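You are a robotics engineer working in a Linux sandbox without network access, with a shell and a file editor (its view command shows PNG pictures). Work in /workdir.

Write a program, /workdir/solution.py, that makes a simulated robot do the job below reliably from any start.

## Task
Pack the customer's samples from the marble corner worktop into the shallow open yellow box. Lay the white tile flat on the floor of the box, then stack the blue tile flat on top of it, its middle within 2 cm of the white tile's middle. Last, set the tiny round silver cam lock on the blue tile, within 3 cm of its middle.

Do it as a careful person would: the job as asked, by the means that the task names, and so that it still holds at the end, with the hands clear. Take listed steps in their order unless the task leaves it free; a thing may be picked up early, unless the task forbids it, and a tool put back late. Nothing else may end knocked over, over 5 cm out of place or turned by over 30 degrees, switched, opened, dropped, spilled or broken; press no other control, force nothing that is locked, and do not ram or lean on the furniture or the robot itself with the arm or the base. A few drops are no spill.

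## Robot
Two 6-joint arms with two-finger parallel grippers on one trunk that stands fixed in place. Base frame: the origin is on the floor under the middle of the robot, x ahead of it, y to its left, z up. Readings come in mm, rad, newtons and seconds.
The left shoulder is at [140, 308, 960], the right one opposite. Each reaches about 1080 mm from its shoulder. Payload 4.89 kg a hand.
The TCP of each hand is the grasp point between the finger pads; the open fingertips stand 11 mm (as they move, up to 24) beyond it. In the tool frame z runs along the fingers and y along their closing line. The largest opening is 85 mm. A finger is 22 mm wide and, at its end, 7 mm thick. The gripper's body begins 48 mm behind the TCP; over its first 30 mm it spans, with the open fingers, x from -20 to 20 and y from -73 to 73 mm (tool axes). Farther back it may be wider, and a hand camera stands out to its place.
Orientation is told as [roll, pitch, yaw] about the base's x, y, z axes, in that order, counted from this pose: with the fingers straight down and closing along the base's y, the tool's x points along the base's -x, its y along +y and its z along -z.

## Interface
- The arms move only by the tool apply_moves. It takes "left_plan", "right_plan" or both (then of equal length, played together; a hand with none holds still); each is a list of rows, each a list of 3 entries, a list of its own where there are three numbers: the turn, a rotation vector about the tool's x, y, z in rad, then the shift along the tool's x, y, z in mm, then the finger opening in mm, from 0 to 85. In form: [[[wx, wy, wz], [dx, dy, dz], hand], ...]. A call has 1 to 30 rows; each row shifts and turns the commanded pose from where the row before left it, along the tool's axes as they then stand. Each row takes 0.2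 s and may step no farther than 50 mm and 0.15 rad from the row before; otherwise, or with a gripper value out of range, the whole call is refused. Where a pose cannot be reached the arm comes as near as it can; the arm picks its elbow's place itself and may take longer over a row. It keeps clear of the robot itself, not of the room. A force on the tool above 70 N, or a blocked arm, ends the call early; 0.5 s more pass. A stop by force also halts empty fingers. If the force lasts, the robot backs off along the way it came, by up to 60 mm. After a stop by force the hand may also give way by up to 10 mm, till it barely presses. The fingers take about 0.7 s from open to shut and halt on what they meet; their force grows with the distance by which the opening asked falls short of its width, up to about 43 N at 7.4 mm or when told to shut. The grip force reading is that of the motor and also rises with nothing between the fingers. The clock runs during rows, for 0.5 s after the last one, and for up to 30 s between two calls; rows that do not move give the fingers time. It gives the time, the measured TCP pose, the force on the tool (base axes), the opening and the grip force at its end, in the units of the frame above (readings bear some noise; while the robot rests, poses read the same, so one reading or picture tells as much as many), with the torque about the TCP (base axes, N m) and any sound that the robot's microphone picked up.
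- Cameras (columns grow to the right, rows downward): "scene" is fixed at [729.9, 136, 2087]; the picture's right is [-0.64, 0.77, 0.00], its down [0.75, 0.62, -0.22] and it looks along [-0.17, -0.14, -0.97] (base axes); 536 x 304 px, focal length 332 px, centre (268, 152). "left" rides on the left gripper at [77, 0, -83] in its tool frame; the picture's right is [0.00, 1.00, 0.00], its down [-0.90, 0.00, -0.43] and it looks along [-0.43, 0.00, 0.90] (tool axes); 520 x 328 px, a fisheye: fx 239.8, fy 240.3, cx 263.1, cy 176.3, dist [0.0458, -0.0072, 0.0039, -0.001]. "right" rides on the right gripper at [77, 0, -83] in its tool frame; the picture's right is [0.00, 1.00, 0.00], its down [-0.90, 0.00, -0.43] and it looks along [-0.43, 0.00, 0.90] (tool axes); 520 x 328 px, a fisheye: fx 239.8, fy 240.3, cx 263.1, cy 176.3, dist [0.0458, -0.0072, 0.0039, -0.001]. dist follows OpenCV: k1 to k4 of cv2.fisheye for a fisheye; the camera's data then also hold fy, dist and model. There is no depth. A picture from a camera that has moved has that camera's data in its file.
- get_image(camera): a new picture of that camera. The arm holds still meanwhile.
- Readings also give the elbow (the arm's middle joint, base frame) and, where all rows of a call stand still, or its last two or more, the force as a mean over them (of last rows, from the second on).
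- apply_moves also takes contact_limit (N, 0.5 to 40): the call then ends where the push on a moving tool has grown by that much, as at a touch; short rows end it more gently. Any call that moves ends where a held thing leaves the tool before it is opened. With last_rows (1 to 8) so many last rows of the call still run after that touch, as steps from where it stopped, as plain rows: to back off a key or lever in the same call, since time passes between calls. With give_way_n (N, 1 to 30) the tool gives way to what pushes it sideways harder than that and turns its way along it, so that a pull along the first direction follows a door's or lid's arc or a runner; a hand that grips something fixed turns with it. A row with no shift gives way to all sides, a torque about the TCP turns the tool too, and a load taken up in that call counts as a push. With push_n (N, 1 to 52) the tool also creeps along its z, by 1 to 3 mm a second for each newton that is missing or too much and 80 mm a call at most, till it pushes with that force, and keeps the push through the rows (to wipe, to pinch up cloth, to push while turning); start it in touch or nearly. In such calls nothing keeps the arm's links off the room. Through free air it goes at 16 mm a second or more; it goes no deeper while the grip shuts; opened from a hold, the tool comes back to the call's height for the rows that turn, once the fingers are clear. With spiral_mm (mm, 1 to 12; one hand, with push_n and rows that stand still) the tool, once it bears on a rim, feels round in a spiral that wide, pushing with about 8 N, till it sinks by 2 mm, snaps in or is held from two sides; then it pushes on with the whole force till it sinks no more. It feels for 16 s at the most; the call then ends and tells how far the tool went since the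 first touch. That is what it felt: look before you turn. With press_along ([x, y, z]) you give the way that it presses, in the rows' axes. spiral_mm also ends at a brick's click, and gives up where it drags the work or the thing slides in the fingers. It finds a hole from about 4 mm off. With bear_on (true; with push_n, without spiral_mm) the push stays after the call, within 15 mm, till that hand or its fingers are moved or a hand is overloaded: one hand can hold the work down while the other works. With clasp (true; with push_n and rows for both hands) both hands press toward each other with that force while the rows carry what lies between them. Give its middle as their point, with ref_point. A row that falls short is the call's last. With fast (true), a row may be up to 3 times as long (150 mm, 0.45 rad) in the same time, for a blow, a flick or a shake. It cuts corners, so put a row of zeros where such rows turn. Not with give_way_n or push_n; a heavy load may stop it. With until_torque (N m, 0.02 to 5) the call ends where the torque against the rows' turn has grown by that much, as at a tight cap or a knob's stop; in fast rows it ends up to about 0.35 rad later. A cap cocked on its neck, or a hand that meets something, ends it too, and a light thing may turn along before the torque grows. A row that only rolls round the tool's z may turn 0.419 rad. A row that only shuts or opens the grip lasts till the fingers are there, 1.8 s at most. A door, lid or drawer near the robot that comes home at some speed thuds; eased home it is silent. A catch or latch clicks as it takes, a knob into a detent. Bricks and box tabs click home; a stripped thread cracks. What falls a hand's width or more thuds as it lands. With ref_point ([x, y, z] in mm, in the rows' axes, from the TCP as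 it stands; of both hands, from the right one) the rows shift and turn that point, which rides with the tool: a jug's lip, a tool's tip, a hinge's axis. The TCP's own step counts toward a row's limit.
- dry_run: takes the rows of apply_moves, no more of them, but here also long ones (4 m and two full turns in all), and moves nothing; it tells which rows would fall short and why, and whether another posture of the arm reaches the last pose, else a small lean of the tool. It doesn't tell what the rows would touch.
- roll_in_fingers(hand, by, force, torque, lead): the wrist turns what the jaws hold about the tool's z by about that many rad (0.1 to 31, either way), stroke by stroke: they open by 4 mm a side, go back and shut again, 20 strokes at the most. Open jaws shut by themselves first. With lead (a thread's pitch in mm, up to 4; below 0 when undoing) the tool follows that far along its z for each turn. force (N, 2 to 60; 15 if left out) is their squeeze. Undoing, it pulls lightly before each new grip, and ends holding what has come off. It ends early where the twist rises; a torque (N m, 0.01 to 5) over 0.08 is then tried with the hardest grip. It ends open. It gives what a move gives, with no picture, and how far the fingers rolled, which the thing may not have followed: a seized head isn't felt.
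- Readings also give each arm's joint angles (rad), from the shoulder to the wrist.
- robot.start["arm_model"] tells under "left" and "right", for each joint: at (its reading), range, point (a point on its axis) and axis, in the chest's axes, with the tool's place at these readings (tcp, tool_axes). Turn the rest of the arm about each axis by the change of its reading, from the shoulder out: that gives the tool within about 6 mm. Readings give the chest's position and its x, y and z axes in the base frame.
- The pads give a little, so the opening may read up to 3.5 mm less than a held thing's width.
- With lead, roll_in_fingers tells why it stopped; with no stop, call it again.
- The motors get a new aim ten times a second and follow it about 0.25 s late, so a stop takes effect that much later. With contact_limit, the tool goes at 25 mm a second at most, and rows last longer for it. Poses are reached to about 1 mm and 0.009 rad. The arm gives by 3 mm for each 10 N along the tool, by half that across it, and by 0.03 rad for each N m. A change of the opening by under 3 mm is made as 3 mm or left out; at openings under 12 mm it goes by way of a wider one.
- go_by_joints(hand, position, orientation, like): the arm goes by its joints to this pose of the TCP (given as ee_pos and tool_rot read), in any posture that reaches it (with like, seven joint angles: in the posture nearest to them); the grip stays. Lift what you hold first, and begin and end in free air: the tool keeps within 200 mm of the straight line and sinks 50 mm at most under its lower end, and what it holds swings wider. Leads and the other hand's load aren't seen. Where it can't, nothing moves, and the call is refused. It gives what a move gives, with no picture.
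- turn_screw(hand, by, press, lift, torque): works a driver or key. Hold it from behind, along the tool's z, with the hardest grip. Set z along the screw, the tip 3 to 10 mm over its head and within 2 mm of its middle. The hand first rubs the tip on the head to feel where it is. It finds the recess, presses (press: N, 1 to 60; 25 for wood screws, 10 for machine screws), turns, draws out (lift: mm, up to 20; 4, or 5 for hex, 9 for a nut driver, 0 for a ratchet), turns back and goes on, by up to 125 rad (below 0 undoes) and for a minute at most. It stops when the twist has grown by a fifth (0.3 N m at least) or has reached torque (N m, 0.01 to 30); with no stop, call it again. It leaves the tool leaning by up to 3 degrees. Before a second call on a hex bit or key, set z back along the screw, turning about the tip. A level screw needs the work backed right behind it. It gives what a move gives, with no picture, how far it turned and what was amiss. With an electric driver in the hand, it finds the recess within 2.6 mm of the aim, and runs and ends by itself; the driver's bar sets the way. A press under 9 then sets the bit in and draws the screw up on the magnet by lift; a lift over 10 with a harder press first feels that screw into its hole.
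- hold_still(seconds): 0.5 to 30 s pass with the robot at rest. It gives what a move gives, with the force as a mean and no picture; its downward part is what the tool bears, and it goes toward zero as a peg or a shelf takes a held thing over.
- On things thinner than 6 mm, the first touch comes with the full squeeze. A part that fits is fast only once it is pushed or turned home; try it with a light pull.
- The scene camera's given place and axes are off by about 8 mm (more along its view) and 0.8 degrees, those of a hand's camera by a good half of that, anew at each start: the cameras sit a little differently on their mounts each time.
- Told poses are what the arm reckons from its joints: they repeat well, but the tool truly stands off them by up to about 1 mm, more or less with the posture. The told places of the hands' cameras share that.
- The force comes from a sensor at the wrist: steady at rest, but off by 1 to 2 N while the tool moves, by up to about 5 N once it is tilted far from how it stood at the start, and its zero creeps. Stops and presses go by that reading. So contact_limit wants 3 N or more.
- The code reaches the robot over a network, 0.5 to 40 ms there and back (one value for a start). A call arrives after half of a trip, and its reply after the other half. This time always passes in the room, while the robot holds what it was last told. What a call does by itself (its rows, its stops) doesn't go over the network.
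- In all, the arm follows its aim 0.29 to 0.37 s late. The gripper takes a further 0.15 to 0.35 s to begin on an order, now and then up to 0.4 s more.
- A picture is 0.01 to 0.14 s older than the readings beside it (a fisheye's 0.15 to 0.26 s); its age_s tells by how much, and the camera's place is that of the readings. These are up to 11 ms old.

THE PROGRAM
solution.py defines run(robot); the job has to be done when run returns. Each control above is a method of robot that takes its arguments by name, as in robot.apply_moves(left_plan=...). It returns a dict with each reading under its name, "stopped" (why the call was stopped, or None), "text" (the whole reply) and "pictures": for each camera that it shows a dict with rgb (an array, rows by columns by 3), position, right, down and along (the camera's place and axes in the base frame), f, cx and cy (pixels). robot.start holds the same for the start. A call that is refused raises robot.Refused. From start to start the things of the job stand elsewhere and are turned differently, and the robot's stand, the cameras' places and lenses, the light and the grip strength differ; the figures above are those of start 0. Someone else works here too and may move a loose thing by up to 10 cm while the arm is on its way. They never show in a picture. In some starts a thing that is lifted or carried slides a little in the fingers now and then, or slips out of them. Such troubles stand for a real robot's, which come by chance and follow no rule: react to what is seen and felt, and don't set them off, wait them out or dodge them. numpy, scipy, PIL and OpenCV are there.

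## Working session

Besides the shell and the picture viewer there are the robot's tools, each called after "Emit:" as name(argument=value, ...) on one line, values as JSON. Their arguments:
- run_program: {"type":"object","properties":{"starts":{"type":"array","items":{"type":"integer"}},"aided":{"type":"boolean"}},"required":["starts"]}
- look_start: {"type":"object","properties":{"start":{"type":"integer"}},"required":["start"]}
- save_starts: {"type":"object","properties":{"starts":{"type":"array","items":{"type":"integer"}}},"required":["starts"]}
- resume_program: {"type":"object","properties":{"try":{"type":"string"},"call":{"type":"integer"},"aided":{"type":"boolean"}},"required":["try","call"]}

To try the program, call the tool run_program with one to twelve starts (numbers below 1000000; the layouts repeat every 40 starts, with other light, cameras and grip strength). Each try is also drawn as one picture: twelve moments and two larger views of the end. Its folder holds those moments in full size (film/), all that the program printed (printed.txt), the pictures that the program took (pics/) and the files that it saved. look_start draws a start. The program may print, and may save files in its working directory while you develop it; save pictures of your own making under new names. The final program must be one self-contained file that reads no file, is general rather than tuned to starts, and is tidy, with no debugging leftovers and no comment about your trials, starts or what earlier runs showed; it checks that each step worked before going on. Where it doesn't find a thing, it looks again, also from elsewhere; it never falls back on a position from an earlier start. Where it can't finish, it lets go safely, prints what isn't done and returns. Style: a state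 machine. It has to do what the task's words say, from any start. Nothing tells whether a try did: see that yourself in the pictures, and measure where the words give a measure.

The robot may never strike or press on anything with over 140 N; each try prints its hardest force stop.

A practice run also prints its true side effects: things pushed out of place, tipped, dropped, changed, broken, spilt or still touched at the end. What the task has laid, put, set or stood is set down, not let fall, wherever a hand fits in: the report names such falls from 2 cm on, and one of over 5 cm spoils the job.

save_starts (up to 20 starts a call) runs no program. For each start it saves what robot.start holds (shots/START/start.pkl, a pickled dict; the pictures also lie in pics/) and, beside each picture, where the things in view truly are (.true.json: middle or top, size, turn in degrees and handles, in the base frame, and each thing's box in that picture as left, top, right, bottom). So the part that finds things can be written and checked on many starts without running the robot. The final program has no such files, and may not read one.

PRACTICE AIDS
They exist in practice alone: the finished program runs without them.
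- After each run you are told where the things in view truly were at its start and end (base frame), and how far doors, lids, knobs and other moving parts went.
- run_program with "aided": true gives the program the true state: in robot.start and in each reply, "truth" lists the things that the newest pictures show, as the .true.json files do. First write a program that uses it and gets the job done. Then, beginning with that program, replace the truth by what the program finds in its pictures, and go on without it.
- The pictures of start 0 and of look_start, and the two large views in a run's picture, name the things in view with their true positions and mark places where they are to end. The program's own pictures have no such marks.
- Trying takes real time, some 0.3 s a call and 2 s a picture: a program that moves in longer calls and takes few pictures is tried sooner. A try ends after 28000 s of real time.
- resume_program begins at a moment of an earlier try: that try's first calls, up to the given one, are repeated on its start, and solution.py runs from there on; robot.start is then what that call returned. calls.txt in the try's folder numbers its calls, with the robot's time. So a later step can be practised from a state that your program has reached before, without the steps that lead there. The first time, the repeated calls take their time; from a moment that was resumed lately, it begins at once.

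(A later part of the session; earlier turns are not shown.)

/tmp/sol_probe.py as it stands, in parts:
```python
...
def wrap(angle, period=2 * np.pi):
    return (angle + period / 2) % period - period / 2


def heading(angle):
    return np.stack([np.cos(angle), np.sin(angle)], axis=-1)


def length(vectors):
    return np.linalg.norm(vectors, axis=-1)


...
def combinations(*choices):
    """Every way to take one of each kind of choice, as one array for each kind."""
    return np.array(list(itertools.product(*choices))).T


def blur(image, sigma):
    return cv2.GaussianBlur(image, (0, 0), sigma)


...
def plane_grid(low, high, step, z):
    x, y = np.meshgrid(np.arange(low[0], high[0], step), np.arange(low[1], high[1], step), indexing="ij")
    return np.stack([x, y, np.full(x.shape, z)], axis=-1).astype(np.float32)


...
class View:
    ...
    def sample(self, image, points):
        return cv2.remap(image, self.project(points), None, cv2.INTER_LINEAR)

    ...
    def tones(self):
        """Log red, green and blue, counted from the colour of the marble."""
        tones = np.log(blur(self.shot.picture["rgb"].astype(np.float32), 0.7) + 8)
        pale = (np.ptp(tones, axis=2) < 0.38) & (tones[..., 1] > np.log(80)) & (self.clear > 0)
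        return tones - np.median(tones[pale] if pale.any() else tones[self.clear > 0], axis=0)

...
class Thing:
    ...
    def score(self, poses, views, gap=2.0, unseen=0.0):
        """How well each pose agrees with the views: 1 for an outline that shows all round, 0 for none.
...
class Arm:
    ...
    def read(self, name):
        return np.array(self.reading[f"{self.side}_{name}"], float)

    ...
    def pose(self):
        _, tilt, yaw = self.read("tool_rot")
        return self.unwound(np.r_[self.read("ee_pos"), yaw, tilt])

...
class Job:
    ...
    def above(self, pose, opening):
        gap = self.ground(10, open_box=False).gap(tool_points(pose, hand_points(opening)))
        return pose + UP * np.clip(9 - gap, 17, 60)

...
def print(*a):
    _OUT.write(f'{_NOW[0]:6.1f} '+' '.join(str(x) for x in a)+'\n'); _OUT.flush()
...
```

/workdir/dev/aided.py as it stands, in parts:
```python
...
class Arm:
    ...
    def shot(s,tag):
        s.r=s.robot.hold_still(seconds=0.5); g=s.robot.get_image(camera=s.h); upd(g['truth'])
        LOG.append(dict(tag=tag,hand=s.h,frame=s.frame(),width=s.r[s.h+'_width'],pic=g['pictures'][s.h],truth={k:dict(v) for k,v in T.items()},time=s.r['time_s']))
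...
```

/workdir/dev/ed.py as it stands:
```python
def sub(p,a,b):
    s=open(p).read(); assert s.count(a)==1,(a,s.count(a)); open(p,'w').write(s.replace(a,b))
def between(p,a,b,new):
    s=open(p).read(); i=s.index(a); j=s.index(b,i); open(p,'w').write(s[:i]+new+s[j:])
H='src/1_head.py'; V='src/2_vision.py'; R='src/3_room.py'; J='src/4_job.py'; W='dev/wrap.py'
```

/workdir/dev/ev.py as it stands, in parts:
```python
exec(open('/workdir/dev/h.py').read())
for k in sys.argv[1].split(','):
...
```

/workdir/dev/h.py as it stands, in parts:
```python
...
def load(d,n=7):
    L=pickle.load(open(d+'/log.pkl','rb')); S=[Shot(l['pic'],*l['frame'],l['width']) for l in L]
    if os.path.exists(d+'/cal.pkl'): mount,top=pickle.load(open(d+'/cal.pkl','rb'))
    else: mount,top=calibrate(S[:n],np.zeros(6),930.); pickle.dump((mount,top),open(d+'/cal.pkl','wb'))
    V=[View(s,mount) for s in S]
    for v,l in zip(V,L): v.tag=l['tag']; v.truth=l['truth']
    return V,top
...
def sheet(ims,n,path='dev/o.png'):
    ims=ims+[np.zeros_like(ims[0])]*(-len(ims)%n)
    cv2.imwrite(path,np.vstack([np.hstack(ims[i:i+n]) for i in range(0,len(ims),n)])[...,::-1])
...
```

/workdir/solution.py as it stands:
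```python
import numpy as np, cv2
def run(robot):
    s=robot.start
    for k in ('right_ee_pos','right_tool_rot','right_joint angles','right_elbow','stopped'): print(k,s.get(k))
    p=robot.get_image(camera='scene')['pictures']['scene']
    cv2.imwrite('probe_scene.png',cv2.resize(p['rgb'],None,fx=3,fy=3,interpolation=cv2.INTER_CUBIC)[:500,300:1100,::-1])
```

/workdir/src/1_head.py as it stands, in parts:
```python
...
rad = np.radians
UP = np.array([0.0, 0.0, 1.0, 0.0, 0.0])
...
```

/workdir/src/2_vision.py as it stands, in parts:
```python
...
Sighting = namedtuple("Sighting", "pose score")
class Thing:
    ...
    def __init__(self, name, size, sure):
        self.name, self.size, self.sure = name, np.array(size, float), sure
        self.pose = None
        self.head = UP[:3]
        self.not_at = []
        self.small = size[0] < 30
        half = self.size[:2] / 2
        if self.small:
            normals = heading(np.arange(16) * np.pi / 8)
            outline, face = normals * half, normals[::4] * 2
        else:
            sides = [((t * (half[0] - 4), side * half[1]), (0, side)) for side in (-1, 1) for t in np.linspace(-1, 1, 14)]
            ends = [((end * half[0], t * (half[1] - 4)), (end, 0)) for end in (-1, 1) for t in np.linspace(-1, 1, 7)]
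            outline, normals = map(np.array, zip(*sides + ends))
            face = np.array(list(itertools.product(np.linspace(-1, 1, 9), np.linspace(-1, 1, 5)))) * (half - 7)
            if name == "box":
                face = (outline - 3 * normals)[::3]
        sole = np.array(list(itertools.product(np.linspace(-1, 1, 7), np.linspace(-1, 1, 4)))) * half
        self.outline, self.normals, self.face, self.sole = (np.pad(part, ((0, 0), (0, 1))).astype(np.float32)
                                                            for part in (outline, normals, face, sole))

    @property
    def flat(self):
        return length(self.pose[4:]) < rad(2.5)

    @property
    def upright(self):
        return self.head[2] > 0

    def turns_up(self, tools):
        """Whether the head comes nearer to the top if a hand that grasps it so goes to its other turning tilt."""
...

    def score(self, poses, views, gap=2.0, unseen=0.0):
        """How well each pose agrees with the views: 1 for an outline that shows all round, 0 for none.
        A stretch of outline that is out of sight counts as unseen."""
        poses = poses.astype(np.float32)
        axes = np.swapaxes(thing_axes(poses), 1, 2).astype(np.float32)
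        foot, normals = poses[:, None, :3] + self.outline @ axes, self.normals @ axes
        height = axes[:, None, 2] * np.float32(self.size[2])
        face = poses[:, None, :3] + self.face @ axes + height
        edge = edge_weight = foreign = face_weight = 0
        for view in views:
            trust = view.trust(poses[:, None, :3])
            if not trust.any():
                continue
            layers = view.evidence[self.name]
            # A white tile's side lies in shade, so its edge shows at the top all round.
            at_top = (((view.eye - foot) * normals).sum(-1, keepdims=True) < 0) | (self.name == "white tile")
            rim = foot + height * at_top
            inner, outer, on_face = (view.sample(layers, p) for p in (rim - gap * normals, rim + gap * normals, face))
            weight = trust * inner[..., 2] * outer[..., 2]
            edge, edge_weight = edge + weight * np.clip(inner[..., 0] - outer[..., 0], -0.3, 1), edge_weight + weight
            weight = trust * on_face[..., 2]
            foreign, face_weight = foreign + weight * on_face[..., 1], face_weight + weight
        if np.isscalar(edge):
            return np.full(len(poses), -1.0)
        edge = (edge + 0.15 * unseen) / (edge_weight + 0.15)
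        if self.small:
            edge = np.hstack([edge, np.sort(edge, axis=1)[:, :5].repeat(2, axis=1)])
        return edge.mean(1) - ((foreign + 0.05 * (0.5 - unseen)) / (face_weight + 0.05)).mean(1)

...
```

View /workdir/runs/024_start5/probe_scene.png

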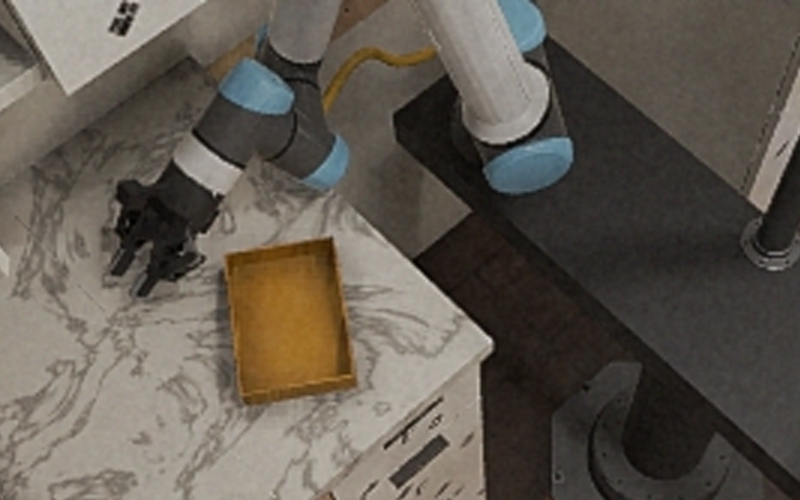

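```bash
cd /workdir; cp /tmp/sol_probe.py solution.py; cat > dev/locks.py <<'E'
exec(open('/workdir/dev/h.py').read())
def patch(v,centre,normal,half=13,step=0.25):
    a=np.cross([0,0,1],normal) if abs(normal[2])<.99 else np.array([1.,0,0]); a=a/length(a); b=np.cross(normal,a)
    g=np.arange(-half,half,step); P=centre-g[:,None,None]*b+g[None,:,None]*a
    return v.sample(v.shot.picture['rgb'],P)
def data(ds):
  for d in ds:
    V,top=load(d); L=pickle.load(open(d+'/log.pkl','rb'))
    for v,l in zip(V,L):
        if 'pose' in l: v.pose=l['pose']; v.head=l.get('head'); v.run=d.split('start')[1]; v.top=top; v.c=np.array(v.truth['lock']['centre'])+[0,0,top-930]; v.tilt=v.truth['lock']['tilt']; yield v
if __name__=='__main__':
  ims=[]
  for v in data(sys.argv[2:]):
    if not eval(sys.argv[1]): continue
    n=v.eye-v.c; n/=length(n)
    im=cv2.resize(np.ascontiguousarray(patch(v,v.c,n)),(104,104),interpolation=cv2.INTER_CUBIC); cv2.putText(im,f"{v.run} {v.tag} {v.tilt}",(2,10),0,.35,(255,0,0)); ims.append(im)
  sheet(ims,13)
E
python3 dev/locks.py "v.tag[:3]=='top' or v.tilt==90" runs/023_start*
```

```text
(no output)
```

View /workdir/dev/o.png

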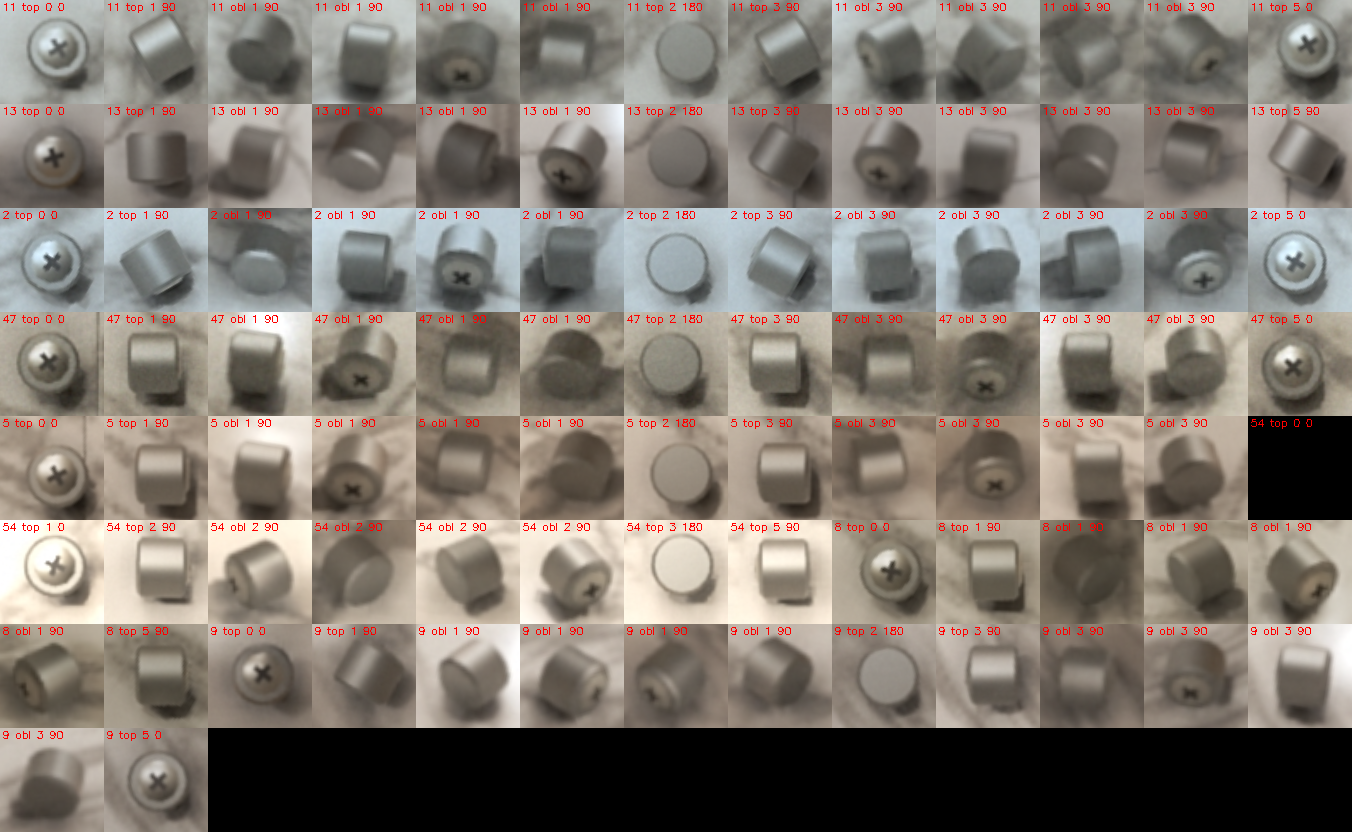

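```bash
cd /workdir; cat > /tmp/a.py <<'E'
__name__='x'
exec(open('dev/locks.py').read())
def cross(along,across): return -np.exp(-(np.minimum(abs(along),abs(across))/0.75)**2-(np.hypot(along,across)/2.9)**6)
def band(along,across): return np.exp(-(across/3.5)**2)+0*along
def match(v,pattern,half,centre,right,normal,reach=8,step=0.4):
    up=np.cross(normal,right); best=(-1,)
    a,b=np.meshgrid(*[np.arange(-h,h+step/2,step) for h in half],indexing='ij'); T=pattern(a,b).astype(np.float32)
    A,B=np.meshgrid(*[np.arange(-h-reach,h+reach+step/2,step) for h in half],indexing='ij')
    g=np.ascontiguousarray(v.tones[...,1])
    for ang in np.arange(0,np.pi,np.pi/18):
        u=np.cos(ang)*right+np.sin(ang)*up; w=np.cross(normal,u)
        r=cv2.matchTemplate(v.sample(g,centre+A[...,None]*u+B[...,None]*w),T,cv2.TM_CCOEFF_NORMED)
        i,j=np.unravel_index(r.argmax(),r.shape)
        if r[i,j]>best[0]: best=(r[i,j],centre+(i*step-reach)*u+(j*step-reach)*w,ang)
    return best
X=np.array([1.,0,0]);Z=np.array([0,0,1.])
rows=[];rows2=[]
for v in data(sorted(glob.glob('runs/023_start*'))):
    if length(v.c[:2]-v.pose[:2])>30: continue
    if v.tag[:3]=='top':
        c=match(v,cross,(3.2,3.2),v.pose[:3]+12*Z,X,Z); b=match(v,band,(5,6),v.pose[:3]+13*Z,X,Z)
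        ax=np.degrees(wrap(b[2]-rad(v.truth['lock']['yaw']+90),np.pi)); hd=np.degrees(wrap(b[2]-np.arctan2(v.head[1],v.head[0]),np.pi))
        rows.append((v.tilt,f"{v.run} {v.tag} cross {c[0]:.2f} {(c[1]-v.c)[:2].round(1)} band {b[0]:.2f} {(b[1]-v.c)[:2].round(1)} {hd:.0f} outline {(v.pose[:2]-v.c[:2]).round(1)}"))
    elif v.tilt==90:
        h=np.r_[v.head[:2]/length(v.head[:2]),0]; e=(v.eye-v.c)[:2]; off=np.degrees(np.arccos(h[:2]@e/length(e))); n=h if off<90 else -h
        if min(off,180-off)<60: rows2.append((round(off),round(float(match(v,cross,(3.2,3.2),v.pose[:3]+7*Z+6*n,Z,n,reach=10)[0]),2)))
for r in sorted(rows): print(*r)
print(sorted(rows2))
E
python3 /tmp/a.py
```

```text
0 11 top 0 cross 0.64 [ 4.9 -7.3] band 0.49 [-0.5  3.2] 40 outline [ 0.4 -3.4]
0 11 top 5 cross 0.58 [2.2 0.9] band 0.67 [-0.8  3.4] 40 outline [ 2.  -4.3]
0 13 top 0 cross 0.73 [ 7.  -6.1] band 0.58 [  5.8 -12.1] 0 outline [ 5.  -4.1]
0 2 top 0 cross 0.62 [ 5.6 -7. ] band 0.66 [6.1 7.7] 10 outline [-0.5 -0.7]
0 2 top 5 cross 0.60 [-1.2 -1. ] band 0.43 [-1.9  2.4] 20 outline [ 0.5 -5.2]
0 47 top 0 cross 0.66 [ 4.  -7.7] band 0.62 [-10.6  -5.6] -50 outline [-1.1 -4.4]
0 47 top 5 cross 0.57 [3.2 5.3] band 0.55 [-2.1  2.5] 10 outline [-2.  -0.3]
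0 5 top 0 cross 0.71 [ 7.2 -9.5] band 0.61 [0.3 1.4] 40 outline [ 1.2 -1.5]
0 54 top 1 cross 0.64 [ 6.1 -5.8] band 0.45 [  4.  -11.7] 0 outline [ 3.2 -3.7]
0 8 top 0 cross 0.65 [-1.7  8.6] band 0.65 [0.6 3.8] 20 outline [0.8 0.9]
0 9 top 0 cross 0.73 [ 6.2 -6. ] band 0.71 [  4.1 -12.5] 0 outline [ 4.9 -4.5]
0 9 top 5 cross 0.64 [ 1.7 -2.6] band 0.60 [0.6 3. ] 10 outline [1.5 0.3]
90 11 top 1 cross 0.67 [ 6.3 -6.2] band 0.61 [0.2 2.7] -30 outline [ 5.4 -5.3]
90 11 top 3 cross 0.63 [ 4.1 -8.2] band 0.88 [0.4 3. ] -0 outline [ 1.9 -4.4]
90 13 top 1 cross 0.70 [ 5.4 -6.9] band 0.70 [16.  -9.1] -60 outline [ 5.3 -6.5]
90 13 top 3 cross 0.76 [ 7.1 -5.4] band 0.62 [-0.9  1.5] -0 outline [ 4.2 -5.6]
90 13 top 5 cross 0.65 [ 7.5 -4.6] band 0.60 [-0.6  2.1] 0 outline [0.9 0.8]
90 2 top 1 cross 0.61 [ 4.4 -7.2] band 0.94 [-0.3 -0.6] 0 outline [-0.6 -0.8]
90 2 top 3 cross 0.63 [ 5.5 -5.3] band 0.87 [0.1 0.5] -0 outline [ 0.1 -0.4]
90 47 top 1 cross 0.61 [ 1.8 -8.2] band 0.71 [-0.6  2.6] -0 outline [-0.6 -4.6]
90 47 top 3 cross 0.65 [ 5.7 -2.6] band 0.71 [-1.3  2.5] -10 outline [ 4.5 -6.2]
90 5 top 1 cross 0.68 [-8.6 -9.9] band 0.74 [1.3 0.8] -0 outline [ 1.3 -6.4]
90 5 top 3 cross 0.65 [ 4.  -9.6] band 0.77 [1.2 1.2] -0 outline [ 6.  -6.8]
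90 54 top 2 cross 0.67 [-0.5  7.6] band 0.73 [1.4 2.9] -10 outline [1.5 1.2]
90 54 top 5 cross 0.62 [1.9 7. ] band 0.71 [0.7 2.6] 0 outline [1.1 0.6]
90 8 top 1 cross 0.70 [-5.2  5.8] band 0.70 [1.4 2.6] -0 outline [1.8 0.6]
90 8 top 5 cross 0.63 [ 3.1 -7.8] band 0.87 [1.1 3. ] -0 outline [ 1.1 -0.6]
90 9 top 1 cross 0.58 [ 7.4 -4.1] band 0.75 [-0.1  2.1] -0 outline [ 4.7 -3.9]
90 9 top 3 cross 0.63 [-1.2  6.8] band 0.86 [1.4 2.4] 0 outline [1.8 1.2]
180 11 top 2 cross 0.63 [ 6.2 -7.4] band 0.63 [ 0.5 10. ] 80 outline [2.6 1.5]
180 13 top 2 cross 0.70 [ 7. -6.] band 0.49 [-1.5 -9.8] 10 outline [ 1.  -1.2]
180 2 top 2 cross 0.63 [ 4.6 -8. ] band 0.60 [-0.9  8.9] 20 outline [-0.8  0.4]
180 47 top 2 cross 0.70 [ 3.  -8.2] band 0.43 [-0.6 -2.3] 30 outline [-1.9 -1.7]
180 5 top 2 cross 0.62 [ 7.9 -8. ] band 0.51 [-3.3  7.5] -20 outline [ 1.5 -2.8]
180 54 top 3 cross 0.61 [-5.2  0.7] band 0.48 [0.8 2.5] 80 outline [1.7 0.7]
180 9 top 2 cross 0.66 [-2.5  8.2] band 0.61 [0.4 1.6] 50 outline [1.  0.6]
[(1, 0.8), (4, 0.8), (7, 0.78), (7, 0.81), (8, 0.84), (9, 0.77), (9, 0.83), (9, 0.84), (16, 0.73), (23, 0.67), (33, 0.77), (35, 0.79), (36, 0.76), (39, 0.76), (51, 0.66), (54, 0.7), (54, 0.74), (55, 0.7), (124, 0.56), (125, 0.61), (130, 0.59), (132, 0.48), (138, 0.5), (140, 0.62), (143, 0.62), (143, 0.64), (160, 0.59), (163, 0.65), (164, 0.64), (166, 0.69), (168, 0.61), (169, 0.58), (169, 0.67), (170, 0.59), (171, 0.72), (174, 0.73)]
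```

```bash
cd /workdir; cat > /tmp/a.py <<'E'
__name__='x'
exec(open('dev/locks.py').read())
X=np.array([1.,0,0]);Z=np.array([0,0,1.])
def patches(v,centre,right,normal,angles,step=0.4,half=18):
    g=np.arange(-half,half+.1,step); green=cv2.split(v.tones)[1]
    for ang in angles:
        u=np.cos(ang)*right+np.sin(ang)*np.cross(normal,right); P=centre+g[:,None,None]*u+g[None,:,None]*np.cross(normal,u)
        yield ang,P,v.sample(green,P)
def cross(v,centre,right,normal,A=4,Q=4,Qa=4):
    best=(-9,)
    for ang,P,I in patches(v,centre,right,normal,np.arange(6)*np.pi/12):
        at=lambda i,j: np.roll(I,(i,j),(0,1))
        s=np.min([np.minimum(at(Qa*i+Q*j,Qa*j+Q*i),at(Qa*i-Q*j,Qa*j-Q*i))-np.maximum(at(A*i,A*j),I) for i,j in ((1,0),(-1,0),(0,1),(0,-1))],0)
        s[length(P-centre)>10]=-9; k=np.unravel_index(s.argmax(),s.shape)
        if s[k]>best[0]: best=(s[k],P[k],ang)
    return best
def band(v,centre,cap=0.03):
    best=(-9,)
    for ang,P,I in patches(v,centre,X,Z,np.arange(18)*np.pi/18):
        al,ac=(np.minimum(abs(d),cap)/cap for d in np.gradient(I)); D=ac-al
        body=cv2.blur(D,(37,23)); ends=cv2.blur(-D,(27,3)); 
        s=body+0.3*(np.roll(ends,15,0)+np.roll(ends,-15,0))
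        s[length(P-centre)>9]=-9; k=np.unravel_index(s.argmax(),s.shape)
        if s[k]>best[0]: best=(s[k],P[k],ang)
    return best
rows=[];rows2=[]
for v in data(sorted(glob.glob('runs/023_start*'))):
    if length(v.c[:2]-v.pose[:2])>30: continue
    if v.tag[:3]=='top':
        c=cross(v,v.pose[:3]+12*Z,X,Z); b=band(v,v.pose[:3]+12*Z)
        hd=np.degrees(wrap(b[2]-np.arctan2(v.head[1],v.head[0]),np.pi))
        rows.append((v.tilt,f"{v.run} {v.tag} cross {c[0]:.2f} {cross(v,v.pose[:3]+12*Z,X,Z,4,5,5)[0]:.2f} {cross(v,v.pose[:3]+12*Z,X,Z,3,4,4)[0]:.2f} {(c[1]-v.c)[:2].round(1)} band {b[0]:.2f} {(b[1]-v.c)[:2].round(1)} {hd:.0f}"))
    elif v.tilt==90:
        h=np.r_[v.head[:2]/length(v.head[:2]),0]; e=(v.eye-v.c)[:2]; off=np.degrees(np.arccos(h[:2]@e/length(e))); n=h if off<90 else -h
        if min(off,180-off)<60: rows2.append((round(off),*[round(float(cross(v,v.c+6*n,Z,n,*a)[0]),2) for a in((4,4,4),(4,5,5),(3,4,4))]))
for r in sorted(rows): print(*r)
print(sorted(rows2))
E
python3 /tmp/a.py
```

```text
0 11 top 0 cross 0.20 0.20 0.22 [ 2.8 -2. ] band 0.33 [ 1.2 -0.6] 40
0 11 top 5 cross 0.27 0.22 0.27 [1.6 1.1] band 0.36 [-1.3  2.4] 80
0 13 top 0 cross 0.40 0.37 0.44 [ 0.6 -0.3] band 0.37 [1.4 1.2] 30
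0 2 top 0 cross 0.27 0.21 0.28 [-0.3 -0.5] band 0.40 [-2.4  1.4] 50
0 2 top 5 cross 0.34 0.28 0.34 [-1.  -0.6] band 0.30 [-0.9  0.6] 50
0 47 top 0 cross 0.18 0.18 0.25 [-0.7  0.5] band 0.29 [-1.7  1.2] -80
0 47 top 5 cross 0.33 0.30 0.38 [-2.  -0.9] band 0.33 [-1.8  3.8] 70
0 5 top 0 cross 0.21 0.16 0.23 [ 1.6 -2.2] band 0.34 [ 1.  -3.2] 40
0 54 top 1 cross 0.21 0.22 0.24 [0.7 1.1] band 0.34 [ 5.2 -2.5] 60
0 8 top 0 cross 0.22 0.21 0.25 [1.5 0.3] band 0.38 [ 7.3 -5.1] 50
0 9 top 0 cross 0.31 0.30 0.39 [0.6 0.3] band 0.38 [10.4 -1.5] -80
0 9 top 5 cross 0.14 0.19 0.22 [ 2.9 -2.2] band 0.37 [-1.8  2. ] 50
90 11 top 1 cross 0.05 0.26 0.17 [ 5.8 -6.9] band 0.80 [1.8 0.9] 0
90 11 top 3 cross 0.04 0.22 0.17 [ 4.  -8.8] band 0.71 [0.8 2.3] -0
90 13 top 1 cross 0.06 0.16 0.10 [ 6.1 -7.3] band 0.77 [-0.3  0.3] 0
90 13 top 3 cross 0.02 0.13 0.10 [ 7.5 -5.6] band 0.71 [0.8 0.5] -0
90 13 top 5 cross 0.01 0.20 0.21 [-4.2  4.7] band 0.88 [0.8 1.3] 0
90 2 top 1 cross 0.02 0.23 0.15 [ 0.6 -8.4] band 0.91 [-0.6 -0.8] 0
90 2 top 3 cross 0.06 0.23 0.23 [ 6.  -5.2] band 0.90 [-0.5 -0.5] -0
90 47 top 1 cross 0.03 0.27 0.33 [ -5.3 -13.3] band 0.69 [-1.   0.6] -0
90 47 top 3 cross 0.02 0.18 0.26 [-4.  -3.9] band 0.74 [-1.1  0.6] 0
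90 5 top 1 cross 0.05 0.19 0.15 [ 8.7 -0.2] band 0.79 [ 1.3 -1.6] -0
90 5 top 3 cross 0.02 0.26 0.21 [ 8.2 -2.5] band 0.75 [ 0.8 -1.2] -0
90 54 top 2 cross 0.07 0.10 0.11 [8.6 3.1] band 0.91 [1.1 1.2] 0
90 54 top 5 cross 0.02 0.04 0.07 [ 5.5 -6.5] band 0.83 [1.1 1. ] 0
90 8 top 1 cross 0.05 0.21 0.27 [-5.1  5.4] band 0.83 [1. 1.] -0
90 8 top 5 cross 0.05 0.21 0.27 [ 3.1 -8.6] band 0.82 [1.1 0.6] -0
90 9 top 1 cross 0.02 0.06 0.07 [ 3.8 -4.1] band 0.72 [0.9 1.5] -0
90 9 top 3 cross 0.01 0.08 0.07 [ 5.9 -5.3] band 0.78 [1.  0.8] 0
180 11 top 2 cross 0.04 0.06 0.06 [6.8 7.6] band 0.37 [ 3.3 -2.5] 20
180 13 top 2 cross -0.01 0.08 0.11 [ 0.9 -6.2] band 0.35 [ 1.9 -4.7] 20
180 2 top 2 cross 0.00 0.06 0.08 [-5.5 -3.8] band 0.28 [ 1.7 -3.2] 30
180 47 top 2 cross 0.08 0.21 0.14 [ 2.7 -7.9] band 0.33 [-1.5 -9.1] -10
180 5 top 2 cross 0.01 0.06 0.11 [7.5 3.6] band 0.35 [-1.   1.4] 40
180 54 top 3 cross 0.00 0.07 0.10 [-1.2  7.3] band 0.31 [ 2.8 -2.3] 20
180 9 top 2 cross 0.02 0.10 0.12 [-2.2  8.5] band 0.36 [-1.1  2.4] 50
[(1, 0.22, 0.31, 0.34), (4, 0.22, 0.28, 0.31), (7, 0.25, 0.31, 0.37), (7, 0.3, 0.36, 0.4), (8, 0.22, 0.26, 0.3), (9, 0.19, 0.26, 0.27), (9, 0.24, 0.3, 0.31), (9, 0.3, 0.35, 0.43), (16, 0.15, 0.17, 0.24), (23, 0.22, 0.24, 0.33), (33, 0.15, 0.21, 0.27), (35, 0.16, 0.22, 0.27), (36, 0.13, 0.16, 0.21), (39, 0.07, 0.13, 0.14), (51, 0.04, 0.1, 0.1), (54, 0.07, 0.12, 0.1), (54, 0.08, 0.1, 0.09), (55, 0.08, 0.11, 0.11), (124, -0.0, 0.01, 0.03), (125, -0.0, 0.01, 0.01), (130, 0.01, 0.05, 0.04), (132, 0.0, 0.02, 0.02), (138, -0.01, 0.06, 0.05), (140, 0.01, 0.03, 0.05), (143, 0.0, 0.01, 0.01), (143, 0.01, 0.05, 0.03), (160, 0.01, 0.07, 0.06), (163, 0.02, 0.09, 0.08), (164, 0.0, 0.02, 0.03), (166, 0.02, 0.06, 0.05), (168, 0.02, 0.06, 0.07), (169, 0.01, 0.03, 0.05), (169, 0.01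, 0.04, 0.03), (170, 0.01, 0.04, 0.04), (171, 0.02, 0.04, 0.05), (174, 0.03, 0.11, 0.11)]
```

```bash
cd /workdir; cat > /tmp/e.py <<'E'
exec(open('dev/ed.py').read())
sub(V,'''        self.head = UP[:3]
''','''        self.upright = True
''')
between(V,'''    @property
    def upright(self):''','''    def score(self, poses''','')
s=open(V).read()+'''

class Lock(Thing):
    """The cam lock: a metal stub with a dark cross in its head. If it isn't upright, its head is
    taken to point along its yaw."""

    # Spots at which a picture from above shows edges, as x + iy, and the direction across the edge at each.
    RIM = np.exp(1j * np.arange(24) * np.pi / 12)
    STANDING = [(6.8 * outward, outward) for outward in RIM]
    LYING = ([(x + 1j * y, 1j) for x in (-4, -1.5, 1.5, 4) for y in (-6.8, -5, -3, -1, 1, 3, 5, 6.8)]
             + [(x + 1j * y, 1) for x in (-5.8, 5.8) for y in (-5, -2.5, 0, 2.5, 5)])

    def trace(self, view, shape, yaws):
        """The best sighting of the shape near the lock's place, in a view from straight above."""
        step, reach = 0.4, 25
        grid = plane_grid(self.pose[:2] - 20, self.pose[:2] + 20, step, self.pose[2] + self.size[2])
        slope_x, slope_y = np.gradient(view.sample(cv2.split(view.tones)[1], grid), step)
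        slope = slope_x + 1j * slope_y
        edges = slope ** 2 / (np.abs(slope) * np.maximum(np.abs(slope), 0.075) + 1e-9)
        spots, across = np.array(shape).T
        rows, columns = combinations(*[np.arange(-reach, reach + 1) + len(grid) // 2] * 2)
        sightings = []
        for yaw in yaws:
            shifts = np.round(spots * np.exp(1j * yaw) / step)[:, None]
            found = edges[rows + shifts.real.astype(int), columns + shifts.imag.astype(int)]
            scores = ((across * np.exp(1j * yaw)) ** -2 @ found).real / len(shape)
            place = grid[rows[scores.argmax()], columns[scores.argmax()], :2]
            sightings.append(Sighting(np.r_[place, self.pose[2], yaw, 0, 0], scores.max()))
        return max(sightings, key=lambda sighting: sighting.score)

    def cross_contrast(self, view, middle, along, across):
        """By how much a spot near the middle of an end face is darker than all around it."""
        shifts = np.dot([1, 1j], combinations(*[np.arange(-2.5, 2.6, 0.5)] * 2))
        spots = shifts[:, None] + np.r_[0, 3.6 * self.RIM[::2]]
        green = view.sample(cv2.split(view.tones)[1], middle + spots.real[..., None] * along + spots.imag[..., None] * across)
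        return (green[:, 1:].min(1) - green[:, 0]).max()
'''
open(V,'w').write(s)
E
python3 /tmp/e.py
cat > /tmp/a.py <<'E'
__name__='x'
exec(open('dev/locks.py').read())
X,Y,Z=np.eye(3); lk=Lock('cam lock',(14,14,12),.4)
rows=[];rows2=[]
for v in data(sorted(glob.glob('runs/023_start*'))):
    if length(v.c[:2]-v.pose[:2])>30: continue
    if v.tag[:3]=='top':
        lk.pose=v.pose; t=time.time(); s=lk.trace(v,lk.STANDING,[0]); l=lk.trace(v,lk.LYING,rad(np.arange(0,180,10))); t=time.time()-t
        hd=np.degrees(wrap(l.pose[3]-np.arctan2(v.head[1],v.head[0]),np.pi))
        rows.append((v.tilt,f"{v.run} {v.tag} stand {s.score:.2f} {(s.pose[:2]-v.c[:2]).round(1)} cross {lk.cross_contrast(v,s.pose[:3]+12*Z,X,Y):.2f} lying {l.score:.2f} {(l.pose[:2]-v.c[:2]).round(1)} {hd:.0f}"))
    elif v.tilt==90:
        h=np.r_[heading(l.pose[3]),0]; e=(v.eye-v.c)[:2]; off=np.degrees(np.arccos(v.head[:2]@e/length(e)/length(v.head[:2]))); n=h*np.sign(h[:2]@e)
        if min(off,180-off)<60: rows2.append((round(off),round(float(lk.cross_contrast(v,l.pose[:3]+7*Z+5.5*n,Z,np.cross(Z,n))),2)))
for r in sorted(rows): print(*r)
print(sorted(rows2),t)
E
python3 /tmp/a.py
```

```text
0 11 top 0 stand 0.93 [1.2 1. ] cross 0.18 lying 0.52 [1.2 0.6] 30
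0 11 top 5 stand 0.90 [2.  1.7] cross 0.25 lying 0.41 [ 3.2 -7.9] -10
0 13 top 0 stand 0.85 [1.  0.7] cross 0.53 lying 0.43 [ 2.6 -5.3] 20
0 2 top 0 stand 0.90 [-0.5 -0.7] cross 0.29 lying 0.52 [ 5.1 -3.1] 60
0 2 top 5 stand 0.95 [-1.9 -0.8] cross 0.27 lying 0.40 [-0.3 -6.4] 20
0 47 top 0 stand 0.90 [-1.5  0.4] cross 0.25 lying 0.46 [-1.1  0.4] 30
0 47 top 5 stand 0.87 [-2.4 -0.3] cross 0.35 lying 0.42 [-0.8 -7.1] 0
0 5 top 0 stand 0.90 [ 2.  -1.5] cross 0.22 lying 0.52 [ 4.  -7.1] 30
0 54 top 1 stand 0.96 [0.4 1.1] cross 0.14 lying 0.46 [ 6.  -1.7] 60
0 8 top 0 stand 0.92 [1.2 0.5] cross 0.25 lying 0.50 [ 6.8 -3.5] 40
0 9 top 0 stand 0.89 [0.9 0.7] cross 0.49 lying 0.38 [  5.3 -11.7] 10
0 9 top 5 stand 0.93 [ 0.3 -0.1] cross 0.20 lying 0.47 [1.1 0.3] 50
90 11 top 1 stand 0.66 [ 5.  -5.7] cross 0.28 lying 0.72 [1.8 1.1] 0
90 11 top 3 stand 0.62 [ 2.3 -0. ] cross -0.02 lying 0.68 [-0.5  4.4] -0
90 13 top 1 stand 0.64 [1.7 0.3] cross -0.03 lying 0.79 [ 0.1 -0.1] 0
90 13 top 3 stand 0.79 [ 5.4 -2.8] cross 0.43 lying 0.69 [0.6 0.4] -0
90 13 top 5 stand 0.75 [ 4.9 -2.8] cross 0.68 lying 0.78 [0.5 1.2] 0
90 2 top 1 stand 0.57 [ 0.2 -0.8] cross -0.02 lying 0.77 [-0.6 -0.8] 0
90 2 top 3 stand 0.70 [-0.7 -0.8] cross 0.01 lying 0.76 [0.1 0. ] -0
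90 47 top 1 stand 0.65 [-1.  -0.6] cross 0.01 lying 0.63 [-1.  1.] -0
90 47 top 3 stand 0.67 [ 0.1 -0.6] cross 0.01 lying 0.71 [-1.1  1. ] 0
90 5 top 1 stand 0.73 [ 1.3 -2. ] cross 0.01 lying 0.69 [ 1.3 -1.2] -0
90 5 top 3 stand 0.62 [ 0.8 -2. ] cross -0.01 lying 0.65 [ 1.2 -1.2] -0
90 54 top 2 stand 0.69 [ 1.9 -0.8] cross 0.01 lying 0.75 [1.1 1.6] 0
90 54 top 5 stand 0.75 [ 1.5 -1. ] cross 0.01 lying 0.71 [0.7 1. ] 0
90 8 top 1 stand 0.66 [ 1.8 -0.2] cross 0.01 lying 0.72 [1.4 1. ] -0
90 8 top 5 stand 0.66 [ 2.7 -4.6] cross 0.10 lying 0.74 [1.1 0.6] -0
90 9 top 1 stand 0.60 [ 7.1 -1.5] cross 0.14 lying 0.71 [0.7 1.3] -0
90 9 top 3 stand 0.70 [ 2.2 -0.4] cross 0.01 lying 0.75 [1.4 0.4] 0
180 11 top 2 stand 0.85 [1.4 0.3] cross -0.03 lying 0.39 [ 3.4 -4.9] 0
180 13 top 2 stand 0.79 [ 0.2 -0.4] cross -0.06 lying 0.36 [0.6 0.8] 30
180 2 top 2 stand 0.92 [ 0.8 -0.4] cross -0.02 lying 0.34 [-0.  -0.4] 30
180 47 top 2 stand 0.94 [-1.1  0.7] cross -0.03 lying 0.40 [-1.5  0.3] 20
180 5 top 2 stand 0.91 [ 0.7 -1.2] cross -0.03 lying 0.37 [ 1.1 -0.8] 40
180 54 top 3 stand 0.95 [1.7 2.7] cross -0.02 lying 0.37 [ 2.9 -2.1] 20
180 9 top 2 stand 0.91 [0.2 0.2] cross -0.02 lying 0.36 [0.2 1. ] 50
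[(1, 0.48), (4, 0.49), (7, 0.53), (7, 0.59), (8, 0.46), (9, 0.47), (9, 0.52), (9, 0.63), (16, 0.37), (23, 0.47), (33, 0.41), (35, 0.42), (36, 0.02), (39, 0.25), (51, 0.19), (54, 0.06), (54, 0.2), (55, 0.08), (124, -0.06), (125, -0.0), (130, 0.05), (132, 0.01), (138, -0.12), (140, -0.05), (143, -0.02), (143, 0.01), (160, -0.03), (163, -0.05), (164, -0.02), (166, 0.03), (168, -0.07), (169, -0.08), (169, -0.02), (170, -0.04), (171, -0.05), (174, -0.05)] 0.03775811195373535
```

```bash
cd /workdir; cat > /tmp/e.py <<'E'
exec(open('dev/ed.py').read())
s=open(V).read(); i=s.index('    def cross_contrast(')
open(V,'w').write(s[:i]+'''    def shows_cross(self, view, middle, along, across):
        """Whether a spot near the middle of an end face is darker than what lies round it."""
        shifts = np.dot([1, 1j], combinations(*[np.arange(-2.5, 2.6, 0.5)] * 2))
        spots = shifts[:, None] + np.r_[0, 3.3 * self.RIM]
        points = middle + spots.real[..., None] * along + spots.imag[..., None] * across
        green = view.sample(cv2.split(view.tones)[1], points)
        return (np.quantile(green[:, 1:], 0.2, axis=1) - green[:, 0]).max()
''')
E
python3 /tmp/e.py; sed -i 's/cross_contrast/shows_cross/g' /tmp/a.py; python3 /tmp/a.py | grep -v '^90' | sed 's/stand.*cross//; s/lying.*//' | paste -s
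```

```text
0 11 top 0  0.20 	0 11 top 5  0.37 	0 13 top 0  0.56 	0 2 top 0  0.27 	0 2 top 5  0.34 	0 47 top 0  0.31 	0 47 top 5  0.42 	0 5 top 0  0.36 	0 54 top 1  0.25 	0 8 top 0  0.29 	0 9 top 0  0.55 	0 9 top 5  0.28 	180 11 top 2  -0.01 	180 13 top 2  -0.03 	180 2 top 2  -0.01 	180 47 top 2  -0.01 	180 5 top 2  -0.02 	180 54 top 3  -0.01 	180 9 top 2  -0.01 	[(1, 0.55), (4, 0.52), (7, 0.59), (7, 0.67), (8, 0.5), (9, 0.5), (9, 0.65), (9, 0.71), (16, 0.48), (23, 0.62), (33, 0.5), (35, 0.52), (36, 0.09), (39, 0.29), (51, 0.2), (54, 0.11), (54, 0.21), (55, 0.12), (124, -0.02), (125, 0.01), (130, 0.08), (132, 0.04), (138, -0.08), (140, -0.01), (143, -0.0), (143, 0.03), (160, -0.01), (163, -0.03), (164, -0.01), (166, 0.05), (168, -0.01), (169, -0.02), (169, 0.01), (170, -0.02), (171, -0.01), (174, -0.03)] 0.045668601989746094
```

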